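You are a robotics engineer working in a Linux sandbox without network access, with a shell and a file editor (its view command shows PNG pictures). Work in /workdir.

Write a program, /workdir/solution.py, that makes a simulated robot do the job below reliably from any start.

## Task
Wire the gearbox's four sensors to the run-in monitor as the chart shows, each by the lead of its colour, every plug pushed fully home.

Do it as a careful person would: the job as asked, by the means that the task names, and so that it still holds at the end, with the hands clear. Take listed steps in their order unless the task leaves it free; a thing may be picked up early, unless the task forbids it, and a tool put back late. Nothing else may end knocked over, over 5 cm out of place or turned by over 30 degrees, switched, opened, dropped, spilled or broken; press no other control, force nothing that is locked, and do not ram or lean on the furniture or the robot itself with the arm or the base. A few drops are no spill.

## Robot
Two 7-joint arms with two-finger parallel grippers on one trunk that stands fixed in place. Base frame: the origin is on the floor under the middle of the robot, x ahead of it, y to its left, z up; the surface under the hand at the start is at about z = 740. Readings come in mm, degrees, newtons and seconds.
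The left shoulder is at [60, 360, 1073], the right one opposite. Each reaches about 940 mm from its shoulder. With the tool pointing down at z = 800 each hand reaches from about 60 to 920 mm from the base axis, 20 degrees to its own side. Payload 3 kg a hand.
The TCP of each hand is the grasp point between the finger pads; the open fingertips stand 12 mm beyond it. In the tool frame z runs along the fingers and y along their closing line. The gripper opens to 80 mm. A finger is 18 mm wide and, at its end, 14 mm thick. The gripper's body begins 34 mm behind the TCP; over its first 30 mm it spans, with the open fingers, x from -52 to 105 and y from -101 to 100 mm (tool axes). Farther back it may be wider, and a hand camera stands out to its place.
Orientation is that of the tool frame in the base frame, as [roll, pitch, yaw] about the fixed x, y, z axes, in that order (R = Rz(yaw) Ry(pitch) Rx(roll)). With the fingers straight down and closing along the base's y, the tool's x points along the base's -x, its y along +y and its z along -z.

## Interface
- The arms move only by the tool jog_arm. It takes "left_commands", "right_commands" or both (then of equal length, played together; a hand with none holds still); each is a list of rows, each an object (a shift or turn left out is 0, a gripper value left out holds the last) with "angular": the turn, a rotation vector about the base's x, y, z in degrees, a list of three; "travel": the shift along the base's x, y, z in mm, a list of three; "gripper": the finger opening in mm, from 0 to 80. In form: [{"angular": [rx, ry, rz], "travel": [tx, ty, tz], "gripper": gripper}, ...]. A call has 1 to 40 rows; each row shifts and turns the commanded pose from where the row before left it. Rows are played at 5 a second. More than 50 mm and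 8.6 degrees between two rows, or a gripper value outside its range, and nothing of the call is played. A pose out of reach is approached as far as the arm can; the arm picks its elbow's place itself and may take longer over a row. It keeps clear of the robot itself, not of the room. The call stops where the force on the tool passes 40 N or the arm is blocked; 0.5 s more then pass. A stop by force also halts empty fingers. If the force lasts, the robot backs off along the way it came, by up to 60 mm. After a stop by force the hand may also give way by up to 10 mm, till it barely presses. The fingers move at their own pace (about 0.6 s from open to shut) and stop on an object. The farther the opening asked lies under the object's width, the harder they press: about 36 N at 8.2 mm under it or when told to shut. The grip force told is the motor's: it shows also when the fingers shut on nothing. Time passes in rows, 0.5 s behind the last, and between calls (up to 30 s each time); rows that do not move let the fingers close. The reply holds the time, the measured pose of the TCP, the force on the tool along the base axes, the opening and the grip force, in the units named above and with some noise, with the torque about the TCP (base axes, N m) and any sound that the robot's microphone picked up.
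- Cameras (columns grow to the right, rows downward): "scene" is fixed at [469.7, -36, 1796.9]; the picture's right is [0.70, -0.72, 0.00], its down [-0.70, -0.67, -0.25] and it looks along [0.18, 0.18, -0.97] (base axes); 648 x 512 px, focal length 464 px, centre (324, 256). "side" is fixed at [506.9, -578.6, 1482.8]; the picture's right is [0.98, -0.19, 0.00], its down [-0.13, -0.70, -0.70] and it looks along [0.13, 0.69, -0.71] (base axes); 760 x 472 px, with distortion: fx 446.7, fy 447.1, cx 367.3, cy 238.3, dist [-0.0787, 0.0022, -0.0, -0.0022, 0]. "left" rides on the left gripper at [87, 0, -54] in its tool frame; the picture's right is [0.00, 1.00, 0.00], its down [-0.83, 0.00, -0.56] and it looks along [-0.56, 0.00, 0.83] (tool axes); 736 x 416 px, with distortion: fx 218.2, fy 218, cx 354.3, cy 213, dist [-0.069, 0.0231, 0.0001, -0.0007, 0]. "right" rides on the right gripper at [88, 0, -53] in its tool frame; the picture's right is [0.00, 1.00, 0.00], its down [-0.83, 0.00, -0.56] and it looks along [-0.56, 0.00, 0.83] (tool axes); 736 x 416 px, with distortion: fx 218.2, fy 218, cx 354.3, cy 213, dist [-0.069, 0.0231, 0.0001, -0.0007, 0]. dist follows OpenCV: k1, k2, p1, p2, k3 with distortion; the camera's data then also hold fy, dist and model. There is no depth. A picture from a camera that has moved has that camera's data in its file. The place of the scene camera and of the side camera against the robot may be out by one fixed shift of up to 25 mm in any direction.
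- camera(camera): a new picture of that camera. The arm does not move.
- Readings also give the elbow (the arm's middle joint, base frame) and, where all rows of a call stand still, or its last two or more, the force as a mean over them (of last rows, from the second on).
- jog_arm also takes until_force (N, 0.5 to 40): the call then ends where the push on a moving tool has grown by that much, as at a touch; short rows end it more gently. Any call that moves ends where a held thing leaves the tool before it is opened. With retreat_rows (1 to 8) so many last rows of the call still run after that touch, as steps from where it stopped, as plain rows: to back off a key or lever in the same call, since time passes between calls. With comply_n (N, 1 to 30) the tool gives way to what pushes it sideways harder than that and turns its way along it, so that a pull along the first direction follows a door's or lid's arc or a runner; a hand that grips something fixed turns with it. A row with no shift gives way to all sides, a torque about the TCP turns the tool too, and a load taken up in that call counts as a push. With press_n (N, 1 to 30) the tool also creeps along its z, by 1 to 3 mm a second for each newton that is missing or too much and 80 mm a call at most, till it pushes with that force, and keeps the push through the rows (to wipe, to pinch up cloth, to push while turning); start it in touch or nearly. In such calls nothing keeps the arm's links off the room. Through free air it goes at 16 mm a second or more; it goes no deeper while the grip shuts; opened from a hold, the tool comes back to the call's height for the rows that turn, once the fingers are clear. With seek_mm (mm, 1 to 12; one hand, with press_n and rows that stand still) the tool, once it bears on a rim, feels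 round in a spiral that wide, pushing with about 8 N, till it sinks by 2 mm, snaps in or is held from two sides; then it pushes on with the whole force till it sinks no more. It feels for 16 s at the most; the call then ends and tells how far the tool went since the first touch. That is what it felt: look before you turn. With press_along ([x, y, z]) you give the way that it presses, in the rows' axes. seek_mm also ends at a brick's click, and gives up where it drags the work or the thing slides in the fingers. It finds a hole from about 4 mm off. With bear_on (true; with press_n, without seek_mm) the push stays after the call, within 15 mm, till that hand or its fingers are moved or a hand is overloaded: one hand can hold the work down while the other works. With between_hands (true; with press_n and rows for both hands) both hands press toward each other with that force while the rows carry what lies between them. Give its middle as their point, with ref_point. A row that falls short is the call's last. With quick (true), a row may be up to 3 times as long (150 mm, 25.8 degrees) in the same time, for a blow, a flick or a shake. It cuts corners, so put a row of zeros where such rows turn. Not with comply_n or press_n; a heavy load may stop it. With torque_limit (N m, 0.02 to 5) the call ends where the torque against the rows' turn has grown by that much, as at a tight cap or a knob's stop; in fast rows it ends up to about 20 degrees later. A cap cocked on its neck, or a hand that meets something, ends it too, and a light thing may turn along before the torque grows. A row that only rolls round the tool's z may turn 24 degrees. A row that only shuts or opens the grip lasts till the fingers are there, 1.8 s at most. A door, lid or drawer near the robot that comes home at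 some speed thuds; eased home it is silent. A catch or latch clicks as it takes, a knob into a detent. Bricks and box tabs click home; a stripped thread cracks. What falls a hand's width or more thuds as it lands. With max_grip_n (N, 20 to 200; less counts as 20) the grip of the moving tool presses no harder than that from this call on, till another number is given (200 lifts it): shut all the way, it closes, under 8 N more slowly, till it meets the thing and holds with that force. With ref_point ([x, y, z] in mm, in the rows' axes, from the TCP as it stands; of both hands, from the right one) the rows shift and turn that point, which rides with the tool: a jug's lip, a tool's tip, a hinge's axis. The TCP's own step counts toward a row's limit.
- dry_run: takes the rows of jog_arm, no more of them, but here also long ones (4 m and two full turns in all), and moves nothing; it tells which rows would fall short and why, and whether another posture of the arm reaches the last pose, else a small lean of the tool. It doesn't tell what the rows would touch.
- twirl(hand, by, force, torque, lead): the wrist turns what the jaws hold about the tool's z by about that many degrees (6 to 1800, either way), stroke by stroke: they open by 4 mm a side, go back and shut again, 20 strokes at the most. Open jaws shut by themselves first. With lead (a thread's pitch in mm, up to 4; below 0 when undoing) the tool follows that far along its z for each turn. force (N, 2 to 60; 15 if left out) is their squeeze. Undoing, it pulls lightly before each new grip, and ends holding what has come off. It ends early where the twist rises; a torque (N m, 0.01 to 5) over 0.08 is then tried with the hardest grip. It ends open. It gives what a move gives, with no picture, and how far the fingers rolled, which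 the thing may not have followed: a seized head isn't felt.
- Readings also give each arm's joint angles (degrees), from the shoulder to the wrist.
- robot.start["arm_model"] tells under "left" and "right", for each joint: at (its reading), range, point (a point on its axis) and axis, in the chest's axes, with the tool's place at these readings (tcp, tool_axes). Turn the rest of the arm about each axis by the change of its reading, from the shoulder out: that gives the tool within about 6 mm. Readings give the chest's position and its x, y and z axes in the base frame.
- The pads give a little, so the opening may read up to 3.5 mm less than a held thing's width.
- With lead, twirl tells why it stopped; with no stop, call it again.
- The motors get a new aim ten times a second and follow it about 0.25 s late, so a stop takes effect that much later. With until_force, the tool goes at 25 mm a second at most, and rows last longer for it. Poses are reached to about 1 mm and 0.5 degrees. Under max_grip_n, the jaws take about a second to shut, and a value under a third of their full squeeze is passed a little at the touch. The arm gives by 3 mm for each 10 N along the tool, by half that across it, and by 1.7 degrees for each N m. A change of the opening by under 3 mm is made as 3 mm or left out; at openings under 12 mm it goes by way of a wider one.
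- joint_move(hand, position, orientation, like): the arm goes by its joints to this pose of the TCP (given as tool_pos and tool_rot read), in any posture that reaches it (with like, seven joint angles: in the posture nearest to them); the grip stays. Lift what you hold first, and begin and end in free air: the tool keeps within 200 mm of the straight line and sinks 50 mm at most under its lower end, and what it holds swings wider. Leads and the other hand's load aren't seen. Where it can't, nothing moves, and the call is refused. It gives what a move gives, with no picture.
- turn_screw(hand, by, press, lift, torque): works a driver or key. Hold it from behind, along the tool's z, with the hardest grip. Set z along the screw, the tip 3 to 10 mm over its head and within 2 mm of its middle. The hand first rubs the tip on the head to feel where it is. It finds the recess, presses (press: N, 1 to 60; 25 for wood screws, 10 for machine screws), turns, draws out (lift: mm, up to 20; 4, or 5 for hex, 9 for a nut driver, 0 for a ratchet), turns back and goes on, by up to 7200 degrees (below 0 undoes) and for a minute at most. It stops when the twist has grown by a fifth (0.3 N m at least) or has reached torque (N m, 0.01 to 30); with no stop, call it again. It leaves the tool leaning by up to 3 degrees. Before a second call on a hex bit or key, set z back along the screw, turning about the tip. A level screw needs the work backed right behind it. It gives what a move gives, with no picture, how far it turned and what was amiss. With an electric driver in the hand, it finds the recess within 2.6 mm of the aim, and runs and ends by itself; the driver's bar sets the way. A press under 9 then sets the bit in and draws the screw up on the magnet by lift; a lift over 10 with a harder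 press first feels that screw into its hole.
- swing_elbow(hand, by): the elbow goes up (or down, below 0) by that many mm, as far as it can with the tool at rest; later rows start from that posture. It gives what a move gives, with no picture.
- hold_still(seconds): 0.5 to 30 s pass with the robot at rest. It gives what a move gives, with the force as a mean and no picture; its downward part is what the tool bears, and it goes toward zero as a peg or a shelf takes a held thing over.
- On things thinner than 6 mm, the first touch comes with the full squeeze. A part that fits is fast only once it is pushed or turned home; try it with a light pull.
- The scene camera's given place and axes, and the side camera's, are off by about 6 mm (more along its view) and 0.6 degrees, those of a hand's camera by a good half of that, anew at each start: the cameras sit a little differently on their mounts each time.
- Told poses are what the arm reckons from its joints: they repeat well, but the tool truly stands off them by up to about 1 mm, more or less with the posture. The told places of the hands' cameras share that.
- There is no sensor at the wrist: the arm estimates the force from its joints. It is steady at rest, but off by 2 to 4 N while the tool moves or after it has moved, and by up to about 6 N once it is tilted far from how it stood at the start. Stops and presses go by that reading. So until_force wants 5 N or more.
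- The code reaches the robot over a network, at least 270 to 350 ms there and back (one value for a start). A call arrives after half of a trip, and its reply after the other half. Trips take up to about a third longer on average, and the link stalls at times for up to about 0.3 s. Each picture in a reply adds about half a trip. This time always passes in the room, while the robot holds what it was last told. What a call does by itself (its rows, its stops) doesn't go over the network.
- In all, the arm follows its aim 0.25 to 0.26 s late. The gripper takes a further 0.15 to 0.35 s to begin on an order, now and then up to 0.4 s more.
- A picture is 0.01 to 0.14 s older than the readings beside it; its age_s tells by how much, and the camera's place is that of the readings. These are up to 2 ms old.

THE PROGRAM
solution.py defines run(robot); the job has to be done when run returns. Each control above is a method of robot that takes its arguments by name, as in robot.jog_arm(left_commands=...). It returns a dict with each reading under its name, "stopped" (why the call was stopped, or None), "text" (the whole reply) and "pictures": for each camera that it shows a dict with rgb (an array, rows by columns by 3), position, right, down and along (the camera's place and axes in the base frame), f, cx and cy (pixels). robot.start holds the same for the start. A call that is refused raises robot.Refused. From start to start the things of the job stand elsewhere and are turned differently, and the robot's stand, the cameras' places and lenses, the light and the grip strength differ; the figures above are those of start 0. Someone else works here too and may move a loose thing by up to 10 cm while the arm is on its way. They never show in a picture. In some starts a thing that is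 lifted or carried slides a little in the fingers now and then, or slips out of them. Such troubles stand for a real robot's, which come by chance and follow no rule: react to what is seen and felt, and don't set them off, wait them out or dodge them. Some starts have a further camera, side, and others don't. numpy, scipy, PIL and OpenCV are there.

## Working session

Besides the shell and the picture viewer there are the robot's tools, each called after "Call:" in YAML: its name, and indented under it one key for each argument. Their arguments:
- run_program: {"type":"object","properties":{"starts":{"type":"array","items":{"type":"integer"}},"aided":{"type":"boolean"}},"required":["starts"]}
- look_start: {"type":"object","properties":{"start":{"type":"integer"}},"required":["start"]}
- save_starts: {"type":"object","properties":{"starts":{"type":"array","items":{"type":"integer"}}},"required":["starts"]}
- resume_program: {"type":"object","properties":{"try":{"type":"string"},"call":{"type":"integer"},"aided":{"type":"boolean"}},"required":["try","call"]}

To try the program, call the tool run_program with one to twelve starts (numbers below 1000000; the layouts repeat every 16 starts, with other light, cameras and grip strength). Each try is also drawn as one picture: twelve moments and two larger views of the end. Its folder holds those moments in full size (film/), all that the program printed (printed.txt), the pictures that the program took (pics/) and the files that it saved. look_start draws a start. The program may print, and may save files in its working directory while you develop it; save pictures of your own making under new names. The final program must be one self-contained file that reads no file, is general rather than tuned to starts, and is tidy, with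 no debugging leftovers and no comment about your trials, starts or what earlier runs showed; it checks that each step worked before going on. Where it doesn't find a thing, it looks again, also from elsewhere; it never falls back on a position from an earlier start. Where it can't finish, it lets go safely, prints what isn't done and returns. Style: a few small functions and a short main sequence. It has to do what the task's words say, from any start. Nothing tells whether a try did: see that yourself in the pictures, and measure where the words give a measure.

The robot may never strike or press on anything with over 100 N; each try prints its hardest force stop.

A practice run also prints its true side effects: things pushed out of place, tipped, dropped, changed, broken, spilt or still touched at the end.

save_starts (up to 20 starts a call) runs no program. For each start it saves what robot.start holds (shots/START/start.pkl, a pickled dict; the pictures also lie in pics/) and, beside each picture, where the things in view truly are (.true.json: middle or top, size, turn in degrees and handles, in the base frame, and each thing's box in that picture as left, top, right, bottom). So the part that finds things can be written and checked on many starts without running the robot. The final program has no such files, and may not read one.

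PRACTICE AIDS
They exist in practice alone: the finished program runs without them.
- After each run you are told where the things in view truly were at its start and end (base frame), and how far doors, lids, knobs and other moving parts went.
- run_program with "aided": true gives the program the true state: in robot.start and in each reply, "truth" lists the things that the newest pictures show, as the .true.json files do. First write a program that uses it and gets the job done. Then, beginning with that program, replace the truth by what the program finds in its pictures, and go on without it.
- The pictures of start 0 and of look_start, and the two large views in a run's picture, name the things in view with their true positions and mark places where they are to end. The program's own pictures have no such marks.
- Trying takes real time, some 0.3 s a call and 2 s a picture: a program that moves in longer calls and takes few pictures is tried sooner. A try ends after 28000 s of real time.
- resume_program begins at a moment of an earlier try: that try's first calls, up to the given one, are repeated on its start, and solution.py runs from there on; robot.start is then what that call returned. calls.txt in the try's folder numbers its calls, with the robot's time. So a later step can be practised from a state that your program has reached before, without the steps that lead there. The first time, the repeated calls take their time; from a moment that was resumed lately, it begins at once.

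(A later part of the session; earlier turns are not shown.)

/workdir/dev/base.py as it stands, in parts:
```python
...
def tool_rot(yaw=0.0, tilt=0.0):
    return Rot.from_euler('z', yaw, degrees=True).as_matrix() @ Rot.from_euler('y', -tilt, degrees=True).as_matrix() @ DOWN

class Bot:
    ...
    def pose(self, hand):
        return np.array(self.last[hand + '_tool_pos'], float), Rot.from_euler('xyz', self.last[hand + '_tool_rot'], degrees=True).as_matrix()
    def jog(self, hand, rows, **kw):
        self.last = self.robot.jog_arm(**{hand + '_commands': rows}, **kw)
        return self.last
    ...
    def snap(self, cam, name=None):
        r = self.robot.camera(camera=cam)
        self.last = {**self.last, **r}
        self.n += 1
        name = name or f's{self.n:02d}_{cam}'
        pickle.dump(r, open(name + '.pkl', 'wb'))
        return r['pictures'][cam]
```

Call:
run_program:
  starts: [0]

```text
start 0: the program ran to its end; ended at 34 s after 26 calls; force stops 4, the hardest at 40 N; side effects: none; picture: runs/002_start0/film.png
truly, at the start (base frame, mm): red lead middle [574.0, 77.0, 743.0]; red plug middle [614.0, 358.0, 747.0], turned -8.0 degrees; red plug middle [535.0, -205.0, 747.0], turned -8.0 degrees; blue lead middle [611.0, 174.0, 743.0]; blue plug middle [647.0, 457.0, 747.0], turned -7.0 degrees; blue plug middle [576.0, -108.0, 747.0], turned -7.0 degrees; yellow lead middle [493.0, 22.0, 743.0]; yellow plug middle [535.0, 304.0, 747.0], turned -8.0 degrees; yellow plug middle [451.0, -259.0, 747.0], turned -8.0 degrees; green lead middle [463.0, 125.0, 743.0]; green plug middle [496.0, 408.0, 747.0], turned -6.0 degrees; green plug middle [430.0, -158.0, 747.0], turned -6.0 degrees
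truly, at the end (base frame, mm): red lead middle [574.0, 77.0, 743.0]; red plug middle [614.0, 358.0, 747.0], turned -8.0 degrees; red plug middle [535.0, -205.0, 747.0], turned -8.0 degrees; blue lead middle [611.0, 174.0, 743.0]; blue plug middle [647.0, 457.0, 747.0], turned -7.0 degrees; blue plug middle [576.0, -108.0, 747.0], turned -7.0 degrees; yellow lead middle [493.0, 22.0, 743.0]; yellow plug middle [535.0, 304.0, 747.0], turned -8.0 degrees; yellow plug middle [451.0, -259.0, 747.0], turned -8.0 degrees; green lead middle [463.0, 125.0, 743.0]; green plug middle [496.0, 408.0, 747.0], turned -6.0 degrees; green plug middle [430.0, -158.0, 747.0], turned -6.0 degrees
l_pos: [560.2, -39.5, 900.4]
right_tool_rot: [180.0, -0.2, 180.0]
right_wrist_force: [-0.2, -0.8, -0.6]
right_torque: [0.03, 0.27, -0.04]
right_width: 79.9
right_grasp_force: 0.0
right_joint angles: [27.0, 20.9, 5.8, 117.4, -3.0, 42.0, 34.7]
right_elbow: [225.0, -267.0, 1338.9]
right joints allow a turn about the tool's z of: [90.0, -280.0]
chest position: [-0.3, 0.1, 1072.9]
chest axes: [[1.0, 0.0, 0.0002], [0.0, 1.0, 0.0], [-0.0002, 0.0, 1.0]]
taken
move right [640 -40 830] err [0.  0.1 0.5] rot [180.0, 15.2, 179.8] F [0.1, -0.8, -1.4] w 79.9 stop None t 4.2 []
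move right [680  10 800] err [-7.  -9.2  6.6] rot [-179.7, 14.8, -179.9] F [-0.7, -0.4, -1.0] w 79.9 stop stopped in row 3 (right hand): the force on the tool passed its limit at 40 N (the readings are from after the stop); the commanded pose is now the measured one t 6.3 []
move right [680 -70 800] err [-7.1 11.6  6.2] rot [180.0, 15.6, 180.0] F [-16.9, 17.6, 7.8] w 78.5 stop None t 8.2 []
move right [ 560 -110  800] err [41.3 15.7 -3.4] rot [175.1, 7.6, 123.5] F [0.3, -1.5, -2.2] w 79.9 stop stopped in row 11 (right hand): the force on the tool passed its limit at 40 N (the readings are from after the stop); the commanded pose is now the measured one t 11.6 []
move right [ 500 -150  950] err [-0.6  0.1 -1.3] rot [180.0, -0.4, 179.9] F [-0.1, -0.2, -1.3] w 79.9 stop None t 14.7 []
move left [560 320 900] err [-0.9 -0.1  0.5] rot [-180.0, -0.1, -180.0] F [0.0, -0.2, 2.3] w 79.9 stop None t 17.0 []
move left [640 320 830] err [ 0.  -0.4 -0.1] rot [179.9, 14.8, -179.9] F [-2.0, 0.2, 1.1] w 79.9 stop None t 19.2 []
move left [680 360 800] err [-7.2 -7.4  5.3] rot [-179.9, 15.3, -179.9] F [-0.9, 2.0, 1.5] w 79.9 stop stopped in row 2 (left hand): the force on the tool passed its limit at 40 N (the readings are from after the stop); the commanded pose is now the measured one t 21.1 []
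move left [680 270 800] err [-4.6 37.9  6.7] rot [-179.7, 15.2, -180.0] F [-3.8, -5.0, 4.9] w 75.6 stop stopped in row 3 (left hand): the force on the tool passed its limit at 40 N (the readings are from after the stop); the commanded pose is now the measured one t 23.1 []
move left [520 200 900] err [ 1.3  6.9 -0.4] rot [179.8, 0.1, -179.4] F [-2.1, 0.2, 0.5] w 74.9 stop None t 26.5 []
move right [ 500 -100  950] err [0.1 0.9 0.2] rot [-179.7, 39.9, -89.8] F [-1.2, -0.5, -1.1] w 79.9 stop None t 30.1 []
move right [500 -60 880] err [-0.2  0.3  0.7] rot [-179.8, 50.3, -89.8] F [-1.1, 0.2, -0.4] w 79.9 stop None t 32.1 []
```

```bash
cd /workdir; ls -R runs/002_start0 | head -80; head -40 runs/002_start0/printed.txt; cat runs/002_start0/calls.txt | cut -c1-200 | head
```

```text
runs/002_start0:
calls.txt
film
film.png
pics
printed.txt
s01_right.pkl
s02_right.pkl
s03_right.pkl
s04_right.pkl
s05_right.pkl
s06_left.pkl
s07_left.pkl
s08_left.pkl
s09_left.pkl
s10_right.pkl
s11_right.pkl
s12_side.pkl
s13_scene.pkl
solution.py

runs/002_start0/film:
00_0s.png
01_6s.png
02_6s.png
03_12s.png
04_17s.png
05_17s.png
06_23s.png
07_23s.png
08_30s.png
09_33s.png
10_33s.png
11_34s.png

runs/002_start0/pics:
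000_left.json
000_left.png
000_right.json
000_right.png
000_scene.json
000_scene.png
000_side.json
000_side.png
002_right.json
002_right.png
004_right.json
004_right.png
007_right.json
007_right.png
009_right.json
009_right.png
012_right.json
012_right.png
016_left.json
016_left.png
018_left.json
018_left.png
020_left.json
020_left.png
023_left.json
023_left.png
027_right.json
027_right.png
029_right.json
029_right.png
030_side.json
030_side.png
031_scene.json
031_scene.png
move right [560 -40 900] err [0.2 0.5 0.4] rot [180.0, -0.2, 180.0] F [-0.2, -0.8, -0.6] w 79.9 stop None t 2.1 []
time: 2.1
left_tool_pos: [490.0, 349.0, 1129.8]
left_tool_rot: [-180.0, 0.0, -180.0]
left_wrist_force: [-0.1, 0.0, 1.8]
left_torque: [-0.03, -0.13, 0.09]
left_width: 79.9
left_grasp_force: 0.1
left_joint angles: [1.1, -22.7, 0.4, 133.6, 0.1, 69.1, 1.4]
left_elbow: [13.9, 359.9, 1396.0]
right_tool_pos: [560.2, -39.5, 900.4]
right_tool_rot: [180.0, -0.2, 180.0]
right_wrist_force: [-0.2, -0.8, -0.6]
right_torque: [0.03, 0.27, -0.04]
right_width: 79.9
right_grasp_force: 0.0
right_joint angles: [27.0, 20.9, 5.8, 117.4, -3.0, 42.0, 34.7]
right_elbow: [225.0, -267.0, 1338.9]
right joints allow a turn about the tool's z of: [90.0, -280.0]
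chest position: [-0.3, 0.1, 1072.9]
chest axes: [[1.0, 0.0, 0.0002], [0.0, 1.0, 0.0], [-0.0002, 0.0, 1.0]]
taken
move right [640 -40 830] err [0.  0.1 0.5] rot [180.0, 15.2, 179.8] F [0.1, -0.8, -1.4] w 79.9 stop None t 4.2 []
move right [680  10 800] err [-7.  -9.2  6.6] rot [-179.7, 14.8, -179.9] F [-0.7, -0.4, -1.0] w 79.9 stop stopped in row 3 (right hand): the force on the tool passed its limit at 40 N (the readings are from after the stop); the commanded pose is now the measured one t 6.3 []
move right [680 -70 800] err [-7.1 11.6  6.2] rot [180.0, 15.6, 180.0] F [-16.9, 17.6, 7.8] w 78.5 stop None t 8.2 []
move right [ 560 -110  800] err [41.3 15.7 -3.4] rot [175.1, 7.6, 123.5] F [0.3, -1.5, -2.2] w 79.9 stop stopped in row 11 (right hand): the force on the tool passed its limit at 40 N (the readings are from after the stop); the commanded pose is now the measured one t 11.6 []
move right [ 500 -150  950] err [-0.6  0.1 -1.3] rot [180.0, -0.4, 179.9] F [-0.1, -0.2, -1.3] w 79.9 stop None t 14.7 []
move left [560 320 900] err [-0.9 -0.1  0.5] rot [-180.0, -0.1, -180.0] F [0.0, -0.2, 2.3] w 79.9 stop None t 17.0 []
move left [640 320 830] err [ 0.  -0.4 -0.1] rot [179.9, 14.8, -179.9] F [-2.0, 0.2, 1.1] w 79.9 stop None t 19.2 []
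move left [680 360 800] err [-7.2 -7.4  5.3] rot [-179.9, 15.3, -179.9] F [-0.9, 2.0, 1.5] w 79.9 stop stopped in row 2 (left hand): the force on the tool passed its limit at 40 N (the readings are from after the stop); the commanded pose is now the measured one t 21.1 []
move left [680 270 800] err [-4.6 37.9  6.7] rot [-179.7, 15.2, -180.0] F [-3.8, -5.0, 4.9] w 75.6 stop stopped in row 3 (left hand): the force on the tool passed its limit at 40 N (the readings are from after the stop); the commanded pose is now the measured one t 23.1 []
move left [520 200 900] err [ 1.3  6.9 -0.4] rot [179.8, 0.1, -179.4] F [-2.1, 0.2, 0.5] w 74.9 stop None t 26.5 []
move right [ 500 -100  950] err [0.1 0.9 0.2] rot [-179.7, 39.9, -89.8] F [-1.2, -0.5, -1.1] w 79.9 stop None t 30.1 []
move right [500 -60 880] err [-0.2  0.3  0.7] rot [-179.8, 50.3, -89.8] F [-1.1, 0.2, -0.4] w 79.9 stop None t 32.1 []
1 2.1 s jog_arm
2 2.5 s camera
3 4.2 s jog_arm
4 4.6 s camera
5 6.3 s jog_arm
6 6.6 s camera
7 8.2 s jog_arm
8 8.6 s camera
9 11.6 s jog_arm
10 12.0 s camera
```

View /workdir/runs/002_start0/film.png

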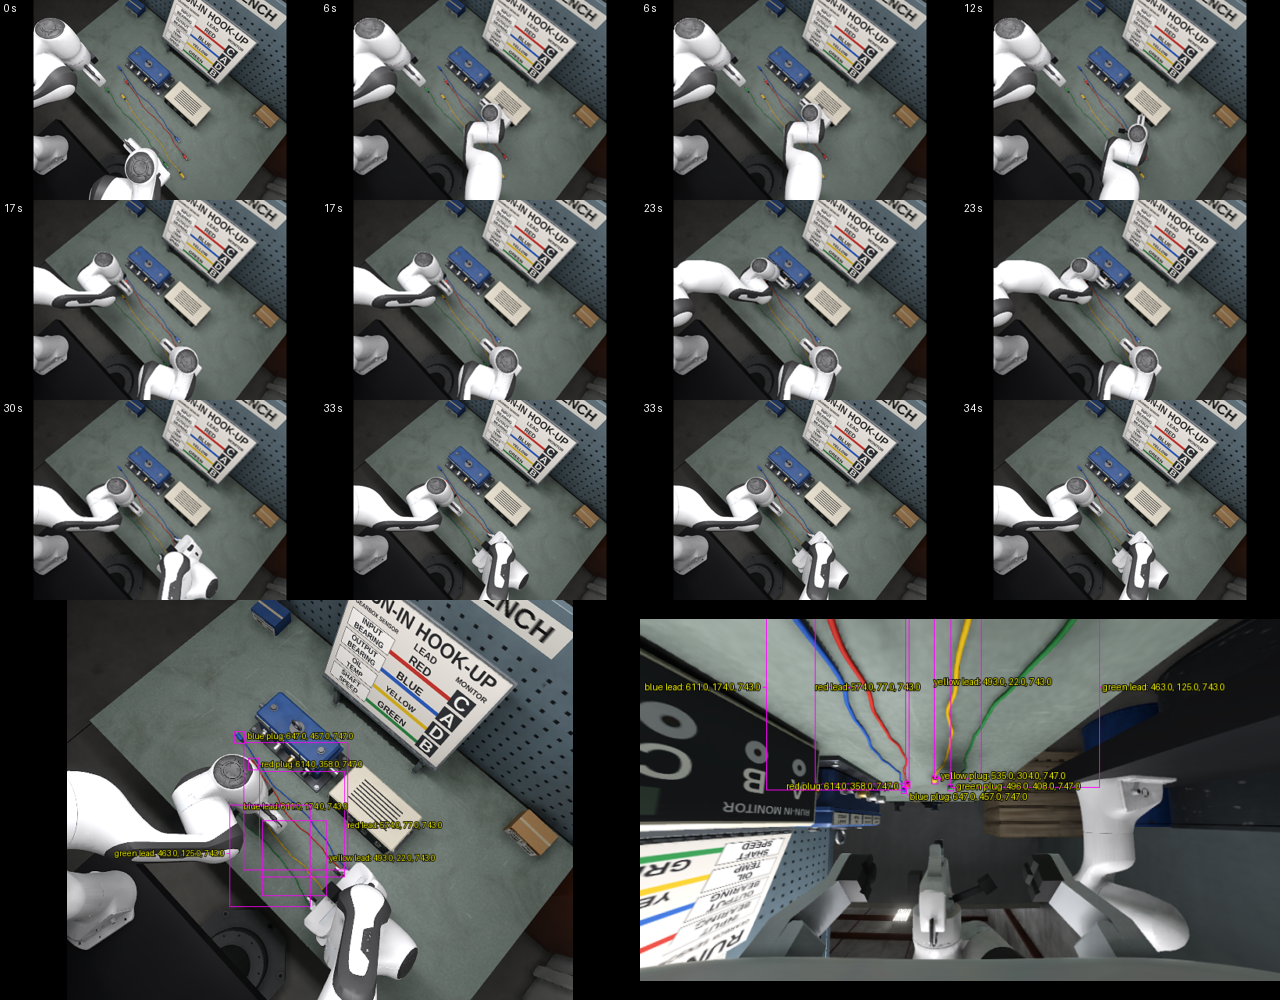

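```bash
cd /workdir; cat > dev/mont.py <<'EOF'
import sys, cv2, numpy as np
def mont(files, out, cols=2, flip=True, scale=1.0, crop=None):
    ims=[]
    for f in files:
        im=cv2.imread(f) if isinstance(f,str) else f
        if isinstance(f,str) and flip and ('left' in f.split('/')[-1] or 'right' in f.split('/')[-1]): im=im[::-1,::-1]
        if crop: im=im[crop[1]:crop[3],crop[0]:crop[2]]
        im=cv2.resize(im,None,fx=scale,fy=scale,interpolation=cv2.INTER_CUBIC if scale>1 else cv2.INTER_AREA)
        if isinstance(f,str): cv2.putText(im,f.split('/')[-1][:-4],(3,14),0,0.5,(0,255,255),1)
        ims.append(im)
    h=max(i.shape[0] for i in ims); w=max(i.shape[1] for i in ims)
    ims=[np.pad(i,((0,h-i.shape[0]),(0,w-i.shape[1]),(0,0))) for i in ims]
    while len(ims)%cols: ims.append(np.zeros_like(ims[0]))
    cv2.imwrite(out,np.vstack([np.hstack(ims[i:i+cols]) for i in range(0,len(ims),cols)]))
if __name__=='__main__':
    mont(sys.argv[2:],sys.argv[1])
EOF
P=runs/002_start0/pics; python3 dev/mont.py v/a.png $P/002_right.png $P/004_right.png $P/007_right.png $P/012_right.png $P/016_left.png $P/018_left.png $P/020_left.png $P/027_right.png
```

```text
(no output)
```

View /workdir/v/a.png

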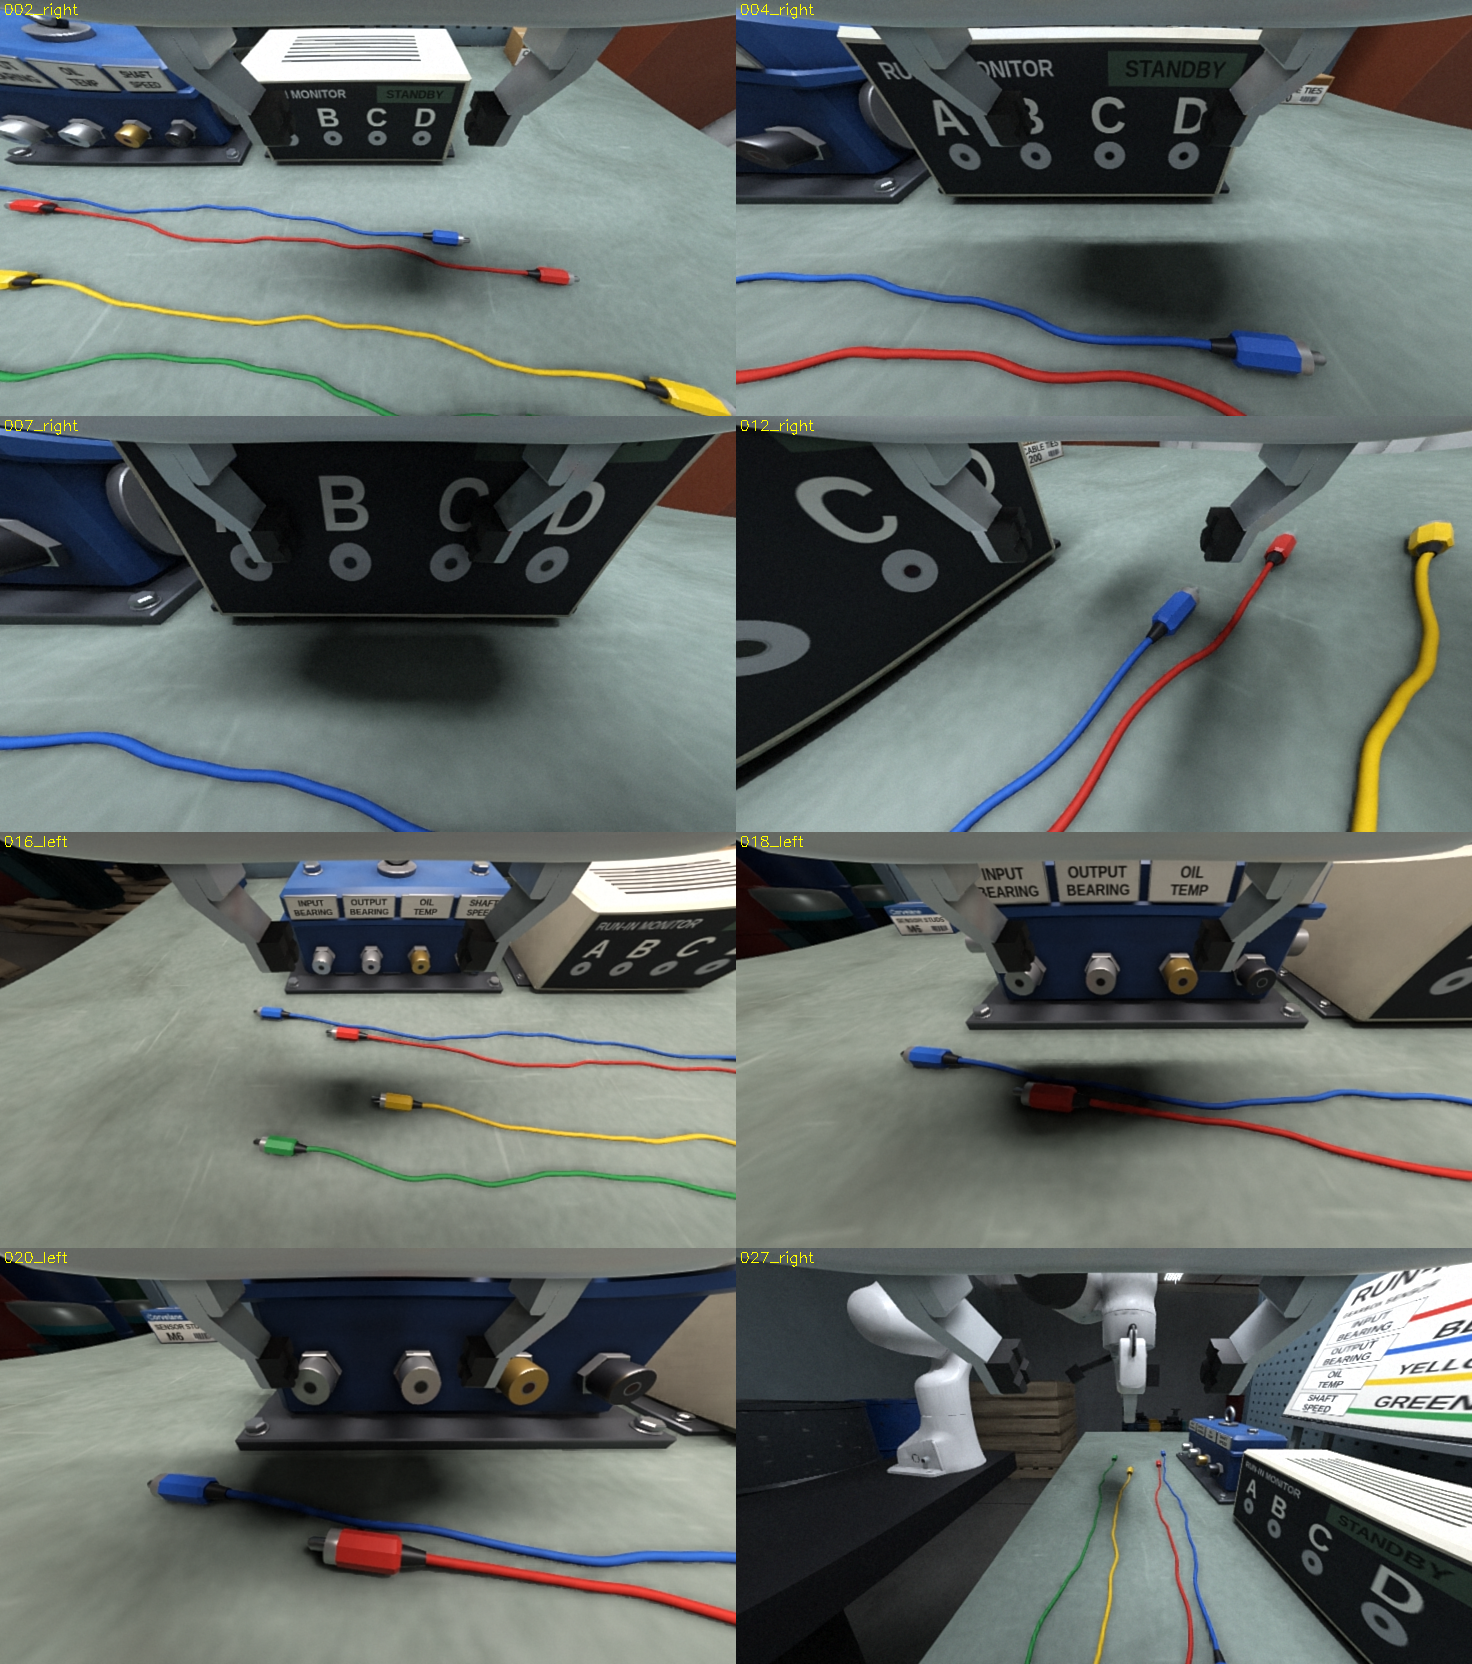

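```bash
cd /workdir; cat > dev/geo.py <<'EOF'
import numpy as np, cv2, json, pickle
class Cam:
    def __init__(s, d, rgb=None):
        s.p=np.array(d['position'],float); R=np.array([d['right'],d['down'],d['along']],float)
        u,_,vt=np.linalg.svd(R); s.R=u@vt
        s.K=np.array([[d['f'],0,d['cx']],[0,d.get('fy',d['f']),d['cy']],[0,0,1.]])
        s.dist=np.array(d.get('dist',np.zeros(5)),float); s.rgb=d.get('rgb',rgb)
        s.h,s.w=s.rgb.shape[:2]
    def proj(s,P):
        P=np.asarray(P,float); c=(P.reshape(-1,3)-s.p)@s.R.T
        uv,_=cv2.projectPoints(c,np.zeros(3),np.zeros(3),s.K,s.dist)
        return uv.reshape(P.shape[:-1]+(2,))
    def ray(s,uv):
        n=cv2.undistortPointsIter(np.asarray(uv,float).reshape(-1,1,2),s.K,s.dist,None,None,(3,50,1e-9)).reshape(-1,2)
        d=np.c_[n,np.ones(len(n))]@s.R; d/=np.linalg.norm(d,axis=1,keepdims=True)
        return d.reshape(np.shape(uv)[:-1]+(3,))
    def onz(s,uv,z):
        d=s.ray(uv); return s.p+d*((z-s.p[2])/d[...,2])[...,None]
    def fl(s,uv): return np.array([s.w-1,s.h-1])-np.asarray(uv,float)
    def rect(s,o,u,v,nu,nv,res):
        a=(np.arange(int(nu/res))+.5)*res; b=(np.arange(int(nv/res))+.5)*res
        P=np.asarray(o,float)+a[None,:,None]*np.asarray(u,float)+b[:,None,None]*np.asarray(v,float)
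        m=s.proj(P).astype(np.float32)
        return cv2.remap(s.rgb,m[...,0],m[...,1],cv2.INTER_CUBIC)
def load(f):
    return Cam(json.load(open(f+'.json')),cv2.imread(f+'.png')[:,:,::-1].copy())
def tri(obs):
    A=np.zeros((3,3));b=np.zeros(3)
    for c,uv in obs:
        d=c.ray(uv); M=np.eye(3)-np.outer(d,d); A+=M;b+=M@c.p
    P=np.linalg.solve(A,b)
    return P,[np.round(c.proj(P)-uv,1) for c,uv in obs]
EOF
cat > dev/t1.py <<'EOF'
from geo import *
P='../runs/002_start0/pics/'
c2,c4,c7,c12,c27=[load(P+n+'_right') for n in ['002','004','007','012','027']]
def T(name,*o): 
    p,e=tri([(c,c.fl(uv)) for c,uv in o]); print(name,np.round(p,1),e)
T('A',(c4,(228,156)),(c7,(250,146)),(c27,(512,258)))
T('B',(c2,(332,138)),(c4,(299,155)),(c7,(349,146)),(c27,(537,280)))
T('C',(c2,(377,138)),(c4,(373,155)),(c7,(451,147)),(c12,(175,155)),(c27,(576,314)))
T('D',(c2,(422,138)),(c4,(447,155)),(c7,(547,148)),(c27,(647,375)))
T('top r',(c2,(471,80)),(c4,(531,30)))
l1,l2,l3=[load(P+n+'_left') for n in ['016','018','020']]
T('g1',(l1,(321,134)),(l2,(286,149)),(l3,(309,138)))
T('g2',(l1,(370,134)),(l2,(364,149)),(l3,(420,138)))
T('g3',(l1,(420,134)),(l2,(445,149)),(l3,(528,139)))
T('g4',(l2,(525,150)),(l3,(632,140)))
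im=c27.rgb[::-1,::-1,::-1][0:200,280:480]
c29=load(P+'029_right'); im2=c29.rgb[::-1,::-1,::-1][40:240,280:480]
a=np.hstack([cv2.resize((255*(i/255.)**0.5).astype(np.uint8),None,fx=3.5,fy=3.5,interpolation=cv2.INTER_CUBIC) for i in (im,im2)])
b=np.hstack([l3.rect([640,400,747],[0,-1,0],[-1,0,0],70,50,0.1),c4.rect([600,-75,747],[0,-1,0],[-1,0,0],70,50,0.1)])[:,:,::-1]
cv2.imwrite('../v/a.png',np.vstack([a,b]))
EOF
cd dev; python3 t1.py
```

```text
A [695.3  81.9 772.3] [array([-3.3, -1.9]), array([-1.1, -3.7]), array([-0. ,  3.1])]
B [689.5  20.5 775.6] [array([-0.5,  1.1]), array([-2.9, -1.9]), array([ 1.8, -2.8]), array([0.6, 2.2])]
C [687.2 -35.2 778.4] [array([-0.1,  1.8]), array([-0.8,  0.2]), array([ 6.5, -0.2]), array([-16.6,  -0.5]), array([2.5, 4.1])]
D [684.7 -91.4 779.4] [array([-1.3,  0.9]), array([-2.4, -0.6]), array([ 4.4, -1.8]), array([3.6, 3.4])]
top r [ 677.7 -120.5  854.5] [array([3.2, 1.9]), array([-6.5, -2.4])]
g1 [689.6 392.6 782.7] [array([-0.3,  0.5]), array([ 1.6, -0.4]), array([-1.4, -0.6])]
g2 [685.6 332.6 784.7] [array([-0.3, -0. ]), array([0.4, 0. ]), array([ 0.1, -0. ])]
g3 [685.8 273.5 785. ] [array([0.3, 0. ]), array([-0.6,  0. ]), array([ 0.2, -0.1])]
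g4 [686.1 214.1 785. ] [array([0. , 0.1]), array([ 0. , -0.2])]
```

View /workdir/v/a.png

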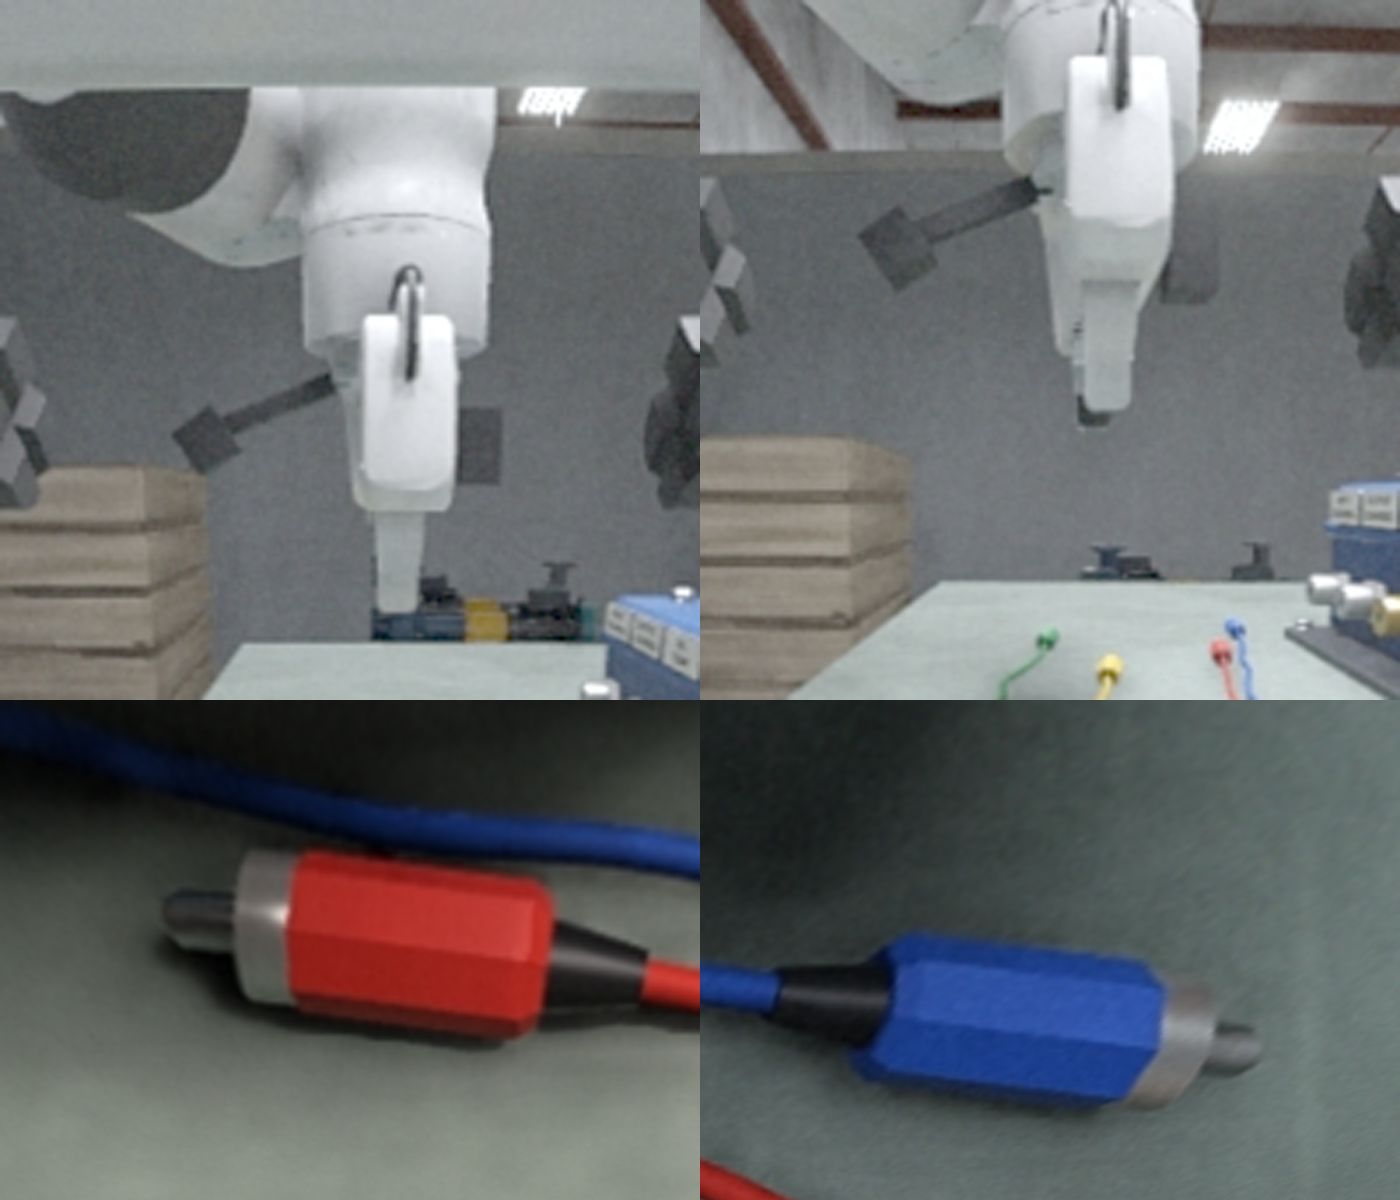

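```bash
cd /workdir; cat dev/base.py > solution.py; cat >> solution.py <<'EOF'

def touch(b, hand, d, name):
    p0, R0 = b.pose(hand)
    d = np.asarray(d, float); n = int(np.ceil(np.linalg.norm(d) / 3))
    r = b.jog(hand, [{'travel': (d / n).tolist()}] * n, until_force=6)
    print('TOUCH', name, r[hand + '_tool_pos'], r[hand + '_tool_rot'], r[hand + '_wrist_force'], r[hand + '_torque'], (r['stopped'] or '')[:70])

def run(robot):
    b = Bot(robot)
    import builtins
    mv = b.move
    def move(*a, **k):
        pr = builtins.print; builtins.print = lambda *a, **k: None
        r = mv(*a, **k); builtins.print = pr
        if r['stopped']: print('STOP', a[1], r['stopped'])
    move('right', [600, -300, 900], tool_rot(0, 0), grip=15)
    for t in [0, 20, 25, 30, 35, 40]:
        move('right', [700, -300, 800], tool_rot(0, t))
        touch(b, 'right', [0, 0, -60], f'table {t}')
    move('right', [700, -300, 920], tool_rot(0, 0))
    move('right', [720, -50, 900], tool_rot(0, 0))
    touch(b, 'right', [0, 0, -50], 'monitor top')
    move('right', [720, -50, 920], tool_rot(0, 0))
    move('right', [610, -20, 920], tool_rot(0, 0))
    for z in [785, 793]:
        for t in [0, 15, 20, 25, 30, 35, 40]:
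            move('right', [625, -10, z], tool_rot(0, t))
            touch(b, 'right', [65, 0, 0], f'face z{z} t{t}')
            move('right', [625, -10, z], tool_rot(0, t))
    move('right', [500, -200, 950], tool_rot(0, 0))
    move('left', [600, 330, 950], tool_rot(0, 0), grip=15)
    move('left', [735, 345, 950], tool_rot(0, 0))
    touch(b, 'left', [0, 0, -90], 'gear top')
    move('left', [735, 345, 950], tool_rot(0, 0))
    move('left', [620, 333, 950], tool_rot(0, 0))
    for t in [0, 15, 20, 25, 30]:
        move('left', [625, 333, 793], tool_rot(0, t))
        touch(b, 'left', [65, 0, 0], f'gear face t{t}')
        move('left', [625, 333, 793], tool_rot(0, t))
    move('left', [500, 150, 950], tool_rot(0, 0))
    move('right', [500, -80, 960], tool_rot(90, 50), grip=80)
    robot.hold_still(seconds=0.5)
    b.snap('right')
    move('right', [540, -60, 940], tool_rot(90, 50), grip=80)
    robot.hold_still(seconds=0.5)
    b.snap('right')
    move('right', [460, -60, 920], tool_rot(90, 50), grip=80)
    robot.hold_still(seconds=0.5)
    b.snap('right')
EOF
```

```text
(no output)
```

Call:
run_program:
  starts: [0]

```text
start 0: the program ran to its end; ended at 196 s after 91 calls; force stops 2, the hardest at 40 N; side effects: none; picture: runs/003_start0/film.png
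truly, at the start (base frame, mm): red lead middle [574.0, 77.0, 743.0]; red plug middle [614.0, 358.0, 747.0], turned -8.0 degrees; red plug middle [535.0, -205.0, 747.0], turned -8.0 degrees; blue lead middle [611.0, 174.0, 743.0]; blue plug middle [647.0, 457.0, 747.0], turned -7.0 degrees; blue plug middle [576.0, -108.0, 747.0], turned -7.0 degrees; yellow lead middle [493.0, 22.0, 743.0]; yellow plug middle [535.0, 304.0, 747.0], turned -8.0 degrees; yellow plug middle [451.0, -259.0, 747.0], turned -8.0 degrees; green lead middle [463.0, 125.0, 743.0]; green plug middle [496.0, 408.0, 747.0], turned -6.0 degrees; green plug middle [430.0, -158.0, 747.0], turned -6.0 degrees
truly, at the end (base frame, mm): red lead middle [574.0, 77.0, 743.0]; red plug middle [614.0, 358.0, 747.0], turned -8.0 degrees; red plug middle [535.0, -205.0, 747.0], turned -8.0 degrees; blue lead middle [611.0, 174.0, 743.0]; blue plug middle [647.0, 457.0, 747.0], turned -7.0 degrees; blue plug middle [576.0, -108.0, 747.0], turned -7.0 degrees; yellow lead middle [493.0, 22.0, 743.0]; yellow plug middle [535.0, 304.0, 747.0], turned -8.0 degrees; yellow plug middle [451.0, -259.0, 747.0], turned -8.0 degrees; green lead middle [463.0, 125.0, 743.0]; green plug middle [496.0, 408.0, 747.0], turned -6.0 degrees; green plug middle [430.0, -158.0, 747.0], turned -6.0 degrees
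04, 0.07, -0.13] stopped in row 17 (right hand): the force on the tool changed by as mu
TOUCH face z785 t40 [670.2, -10.4, 784.5] [-179.9, 40.1, -180.0] [0.8, -0.8, -2.2] [-0.13, -0.01, -0.17] stopped in row 17 (right hand): the force on the tool changed by as mu
TOUCH face z793 t0 [632.9, -9.9, 793.1] [179.9, -0.1, -179.9] [-1.3, -1.6, -0.1] [0.1, 0.04, -0.1] stopped in row 4 (right hand): the force on the tool changed by as muc
TOUCH face z793 t15 [646.6, -9.1, 793.2] [-179.7, 15.1, -180.0] [-0.6, -1.8, -0.3] [0.07, 0.08, -0.06] stopped in row 9 (right hand): the force on the tool changed by as muc
TOUCH face z793 t20 [652.0, -9.3, 793.1] [179.8, 20.5, 179.9] [-0.1, -0.9, -2.1] [-0.11, 0.05, -0.01] stopped in row 11 (right hand): the force on the tool changed by as mu
TOUCH face z793 t25 [656.9, -9.8, 792.4] [-179.8, 24.9, 180.0] [0.2, -2.5, -1.5] [0.09, 0.09, 0.07] stopped in row 13 (right hand): the force on the tool changed by as mu
TOUCH face z793 t30 [663.0, -9.6, 792.9] [-180.0, 30.1, 179.9] [0.2, -1.9, -2.6] [0.09, -0.01, -0.02] stopped in row 14 (right hand): the force on the tool changed by as mu
TOUCH face z793 t35 [670.2, -9.8, 792.8] [-179.7, 34.9, -179.5] [0.8, -2.1, -3.2] [0.03, 0.11, 0.1] stopped in row 17 (right hand): the force on the tool changed by as mu
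TOUCH face z793 t40 [670.3, -9.5, 792.9] [179.7, 39.8, 179.7] [1.2, -3.0, -2.6] [0.05, 0.12, 0.06] stopped in row 17 (right hand): the force on the tool changed by as mu
TOUCH gear top [735.4, 345.3, 874.5] [-180.0, 0.1, -179.9] [-2.2, 2.5, 1.6] [-0.5, -0.37, 0.27] stopped in row 27 (left hand): the force on the tool changed by as muc
TOUCH gear face t0 [657.8, 333.4, 793.5] [-179.7, -0.1, -179.8] [-2.4, -0.2, 1.4] [-0.27, -0.33, 0.05] stopped in row 13 (left hand): the force on the tool changed by as muc
TOUCH gear face t15 [671.0, 332.6, 793.9] [-179.8, 14.7, -179.9] [-1.4, 0.9, 0.2] [-0.33, -0.2, -0.01] stopped in row 17 (left hand): the force on the tool changed by as muc
TOUCH gear face t20 [672.5, 333.3, 792.4] [-180.0, 19.8, 180.0] [-2.3, 1.5, 1.3] [-0.48, -0.41, -0.01] stopped in row 18 (left hand): the force on the tool changed by as muc
TOUCH gear face t25 [671.8, 332.7, 793.2] [-179.9, 24.7, -179.8] [-3.8, 2.6, 1.6] [-0.44, -0.33, 0.1] stopped in row 18 (left hand): the force on the tool changed by as muc
TOUCH gear face t30 [671.0, 332.4, 792.8] [179.9, 29.7, 179.9] [-2.1, 1.2, 1.7] [-0.38, -0.3, -0.03] stopped in row 17 (left hand): the force on the tool changed by as muc
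```

```bash
cd /workdir; cut -c1-150 runs/003_start0/printed.txt | head -22; ls runs/003_start0/pics | grep png; cat > dev/t2.py <<'EOF'
from geo import *
import glob
fs=sorted(glob.glob('../runs/003_start0/pics/*right.png'))[1:]
ims=[]
for f in fs:
    c=load(f[:-4])
    im=c.rect([380,150,1060],[1,0,0],[0,0,-1],200,140,0.3)[:,:,::-1]
    im=(255*(im/255.)**0.6).astype(np.uint8).copy()
    for x in range(380,581,20):
        cv2.line(im,(int((x-380)/.3),0),(int((x-380)/.3),8),(0,0,255)); cv2.putText(im,str(500-x),(int((x-380)/.3),20),0,.35,(0,0,255))
    for z in range(930,1060,10):
        cv2.line(im,(0,int((1060-z)/.3)),(8,int((1060-z)/.3)),(0,0,255)); cv2.putText(im,str(950-z),(10,int((1060-z)/.3)),0,.35,(0,0,255))
    ims.append(im)
cv2.imwrite('../v/a.png',np.hstack(ims[:3]))
EOF
cd dev; python3 t2.py
```

```text
TOUCH table 0 [699.6, -300.8, 752.1] [-179.8, 0.4, 179.7] [-1.1, 0.8, 0.2] [-0.19, 0.08, 0.13] stopped in row 19 (right hand): the force on the tool c
TOUCH table 20 [699.2, -299.5, 754.3] [-180.0, 19.8, -179.9] [0.9, -0.5, -1.4] [-0.17, 0.17, -0.13] stopped in row 17 (right hand): the force on the t
TOUCH table 25 [700.8, -299.1, 754.4] [-179.9, 24.8, -179.9] [0.7, 0.1, 0.6] [-0.2, 0.19, -0.06] stopped in row 17 (right hand): the force on the tool
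TOUCH table 30 [699.7, -300.1, 754.9] [179.9, 29.9, -180.0] [0.5, -0.5, -2.0] [0.11, 0.14, 0.05] stopped in row 17 (right hand): the force on the tool
TOUCH table 35 [700.0, -300.4, 754.9] [-180.0, 35.1, -179.9] [-0.4, -1.3, -2.0] [0.02, -0.04, -0.04] stopped in row 17 (right hand): the force on the 
TOUCH table 40 [699.9, -299.3, 763.7] [180.0, 40.0, 179.8] [1.5, -0.6, -5.4] [-0.13, -0.06, -0.01] stopped in row 14 (right hand): the force on the to
TOUCH monitor top [720.3, -50.1, 870.1] [-179.9, 0.0, 179.9] [-0.6, -0.9, -0.4] [-0.1, 0.12, -0.02] stopped in row 13 (right hand): the force on the t
TOUCH face z785 t0 [632.6, -9.8, 785.3] [180.0, -0.2, -179.9] [-2.1, -0.9, 0.0] [0.03, -0.13, -0.09] stopped in row 5 (right hand): the force on the t
TOUCH face z785 t15 [646.5, -9.7, 784.8] [-180.0, 15.2, 179.9] [-0.9, -1.0, -1.5] [0.01, 0.08, -0.05] stopped in row 9 (right hand): the force on the 
TOUCH face z785 t20 [651.7, -10.4, 785.2] [180.0, 20.1, -180.0] [0.1, -2.3, -1.5] [0.11, 0.12, -0.03] stopped in row 11 (right hand): the force on the
TOUCH face z785 t25 [656.7, -9.7, 785.0] [-180.0, 25.0, -179.9] [0.5, -1.5, -2.4] [0.14, 0.02, -0.09] stopped in row 12 (right hand): the force on the
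TOUCH face z785 t30 [662.3, -9.7, 785.3] [-180.0, 29.9, 180.0] [0.3, -1.7, -2.9] [0.12, -0.11, -0.06] stopped in row 14 (right hand): the force on the
TOUCH face z785 t35 [668.6, -10.2, 784.1] [-179.9, 35.5, -180.0] [0.4, -1.0, -3.6] [-0.04, 0.07, -0.13] stopped in row 17 (right hand): the force on t
TOUCH face z785 t40 [670.2, -10.4, 784.5] [-179.9, 40.1, -180.0] [0.8, -0.8, -2.2] [-0.13, -0.01, -0.17] stopped in row 17 (right hand): the force on 
TOUCH face z793 t0 [632.9, -9.9, 793.1] [179.9, -0.1, -179.9] [-1.3, -1.6, -0.1] [0.1, 0.04, -0.1] stopped in row 4 (right hand): the force on the too
TOUCH face z793 t15 [646.6, -9.1, 793.2] [-179.7, 15.1, -180.0] [-0.6, -1.8, -0.3] [0.07, 0.08, -0.06] stopped in row 9 (right hand): the force on the
TOUCH face z793 t20 [652.0, -9.3, 793.1] [179.8, 20.5, 179.9] [-0.1, -0.9, -2.1] [-0.11, 0.05, -0.01] stopped in row 11 (right hand): the force on the
TOUCH face z793 t25 [656.9, -9.8, 792.4] [-179.8, 24.9, 180.0] [0.2, -2.5, -1.5] [0.09, 0.09, 0.07] stopped in row 13 (right hand): the force on the t
TOUCH face z793 t30 [663.0, -9.6, 792.9] [-180.0, 30.1, 179.9] [0.2, -1.9, -2.6] [0.09, -0.01, -0.02] stopped in row 14 (right hand): the force on the
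TOUCH face z793 t35 [670.2, -9.8, 792.8] [-179.7, 34.9, -179.5] [0.8, -2.1, -3.2] [0.03, 0.11, 0.1] stopped in row 17 (right hand): the force on the t
TOUCH face z793 t40 [670.3, -9.5, 792.9] [179.7, 39.8, 179.7] [1.2, -3.0, -2.6] [0.05, 0.12, 0.06] stopped in row 17 (right hand): the force on the to
TOUCH gear top [735.4, 345.3, 874.5] [-180.0, 0.1, -179.9] [-2.2, 2.5, 1.6] [-0.5, -0.37, 0.27] stopped in row 27 (left hand): the force on the tool c
000_left.png
000_right.png
000_scene.png
000_side.png
112_right.png
115_right.png
118_right.png
```

View /workdir/v/a.png

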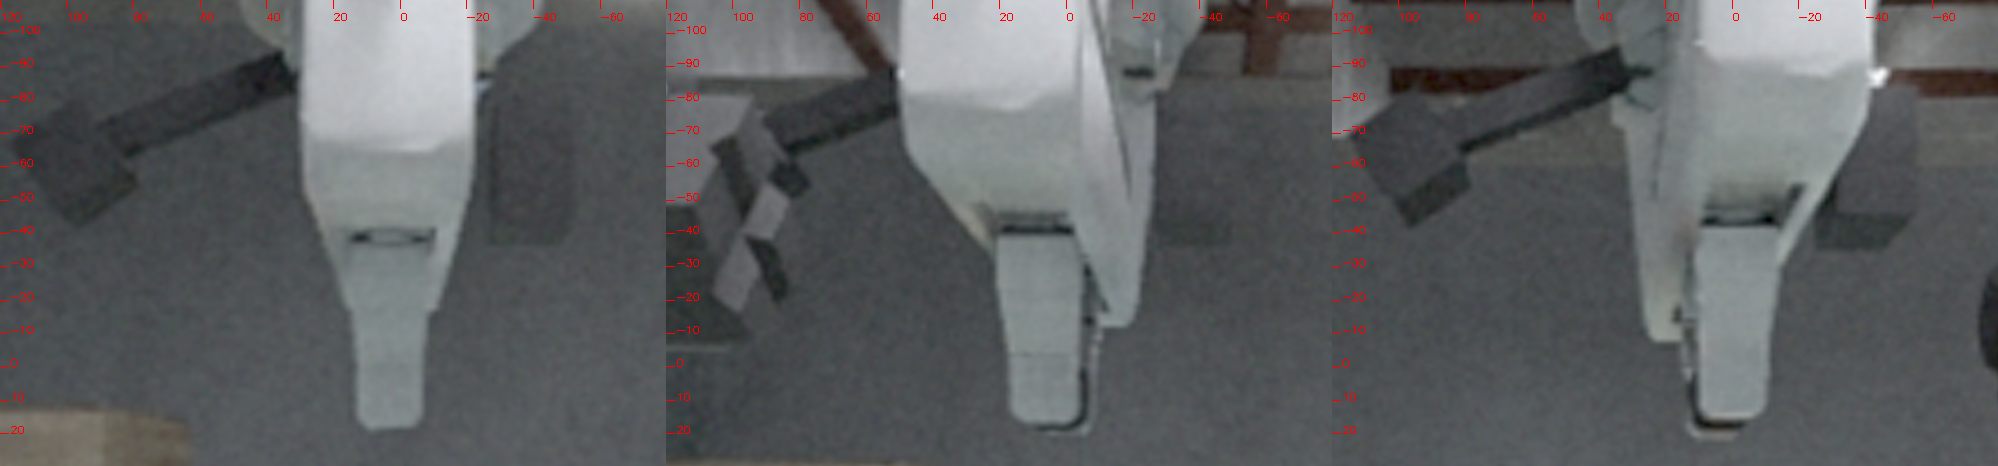

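```bash
cd /workdir/dev; cat > t3.py <<'EOF'
from geo import *
from mont import mont
from scipy.spatial.transform import Rotation as Rot
ims=[]
for s in range(16):
    d=pickle.load(open(f'../shots/{s}/start.pkl','rb'))
    for h in ['left','right']:
        c=Cam(d['pictures'][h]); R=Rot.from_euler('xyz',d[h+'_tool_rot'],degrees=True).as_matrix(); p=np.array(d[h+'_tool_pos'])
        if s<6: print(s,h,np.round(R.T@(c.p-p),1),np.round(c.R@R,3).ravel(),c.K[:2,2],c.dist)
        if s<4:
            im=c.rgb[::-1,::-1,::-1]
            for x in (215,455):
                ims.append((255*(im[60:160,x:x+95]/255.)**0.6).astype(np.uint8))
mont(ims,'../v/a.png',cols=4,scale=3.6)
EOF
python3 t3.py
```

```text
0 left [ 86.7   0.  -52.8] [ 0.003  1.     0.001 -0.827  0.003 -0.563 -0.563  0.001  0.827] [354.3 213. ] [-0.069   0.0231  0.0001 -0.0007  0.    ]
0 right [ 88.3   0.1 -52.9] [ 0.002  1.     0.001 -0.827  0.002 -0.562 -0.562  0.     0.827] [354.3 213. ] [-0.069   0.0231  0.0001 -0.0007  0.    ]
1 left [ 86.5  -0.2 -52.9] [ 0.     1.    -0.    -0.827  0.    -0.563 -0.563  0.001  0.827] [354.3 213. ] [-0.069   0.0231  0.0001 -0.0007  0.    ]
1 right [ 86.9  -0.4 -53.6] [ 0.     1.    -0.    -0.827 -0.    -0.563 -0.563  0.     0.827] [354.3 213. ] [-0.069   0.0231  0.0001 -0.0007  0.    ]
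2 left [ 86.7  -0.2 -52.7] [ 0.     1.    -0.    -0.827 -0.    -0.563 -0.563  0.     0.827] [354.3 213. ] [-0.069   0.0231  0.0001 -0.0007  0.    ]
2 right [ 87.   -0.5 -53.5] [ 0.     1.    -0.    -0.827 -0.    -0.562 -0.562  0.     0.827] [354.3 213. ] [-0.069   0.0231  0.0001 -0.0007  0.    ]
3 left [ 86.6   0.1 -53.4] [ 0.     1.     0.    -0.827  0.    -0.562 -0.562 -0.     0.827] [354.3 213. ] [-0.069   0.0231  0.0001 -0.0007  0.    ]
3 right [ 86.6   0.5 -53.5] [-0.     1.    -0.    -0.827 -0.    -0.562 -0.562 -0.     0.827] [354.3 213. ] [-0.069   0.0231  0.0001 -0.0007  0.    ]
4 left [ 86.5   0.  -53.1] [-0.001  1.    -0.    -0.826 -0.001 -0.564 -0.564 -0.001  0.826] [354.3 213. ] [-0.069   0.0231  0.0001 -0.0007  0.    ]
4 right [ 87.1   0.1 -53.7] [-0.001  1.    -0.    -0.827 -0.001 -0.562 -0.562 -0.     0.827] [354.3 213. ] [-0.069   0.0231  0.0001 -0.0007  0.    ]
5 left [ 86.6   0.  -52.9] [-0.001  1.     0.001 -0.826 -0.    -0.563 -0.563 -0.002  0.826] [354.3 213. ] [-0.069   0.0231  0.0001 -0.0007  0.    ]
5 right [ 87.   -0.3 -53.4] [-0.001  1.     0.    -0.826 -0.001 -0.564 -0.564 -0.001  0.826] [354.3 213. ] [-0.069   0.0231  0.0001 -0.0007  0.    ]
```

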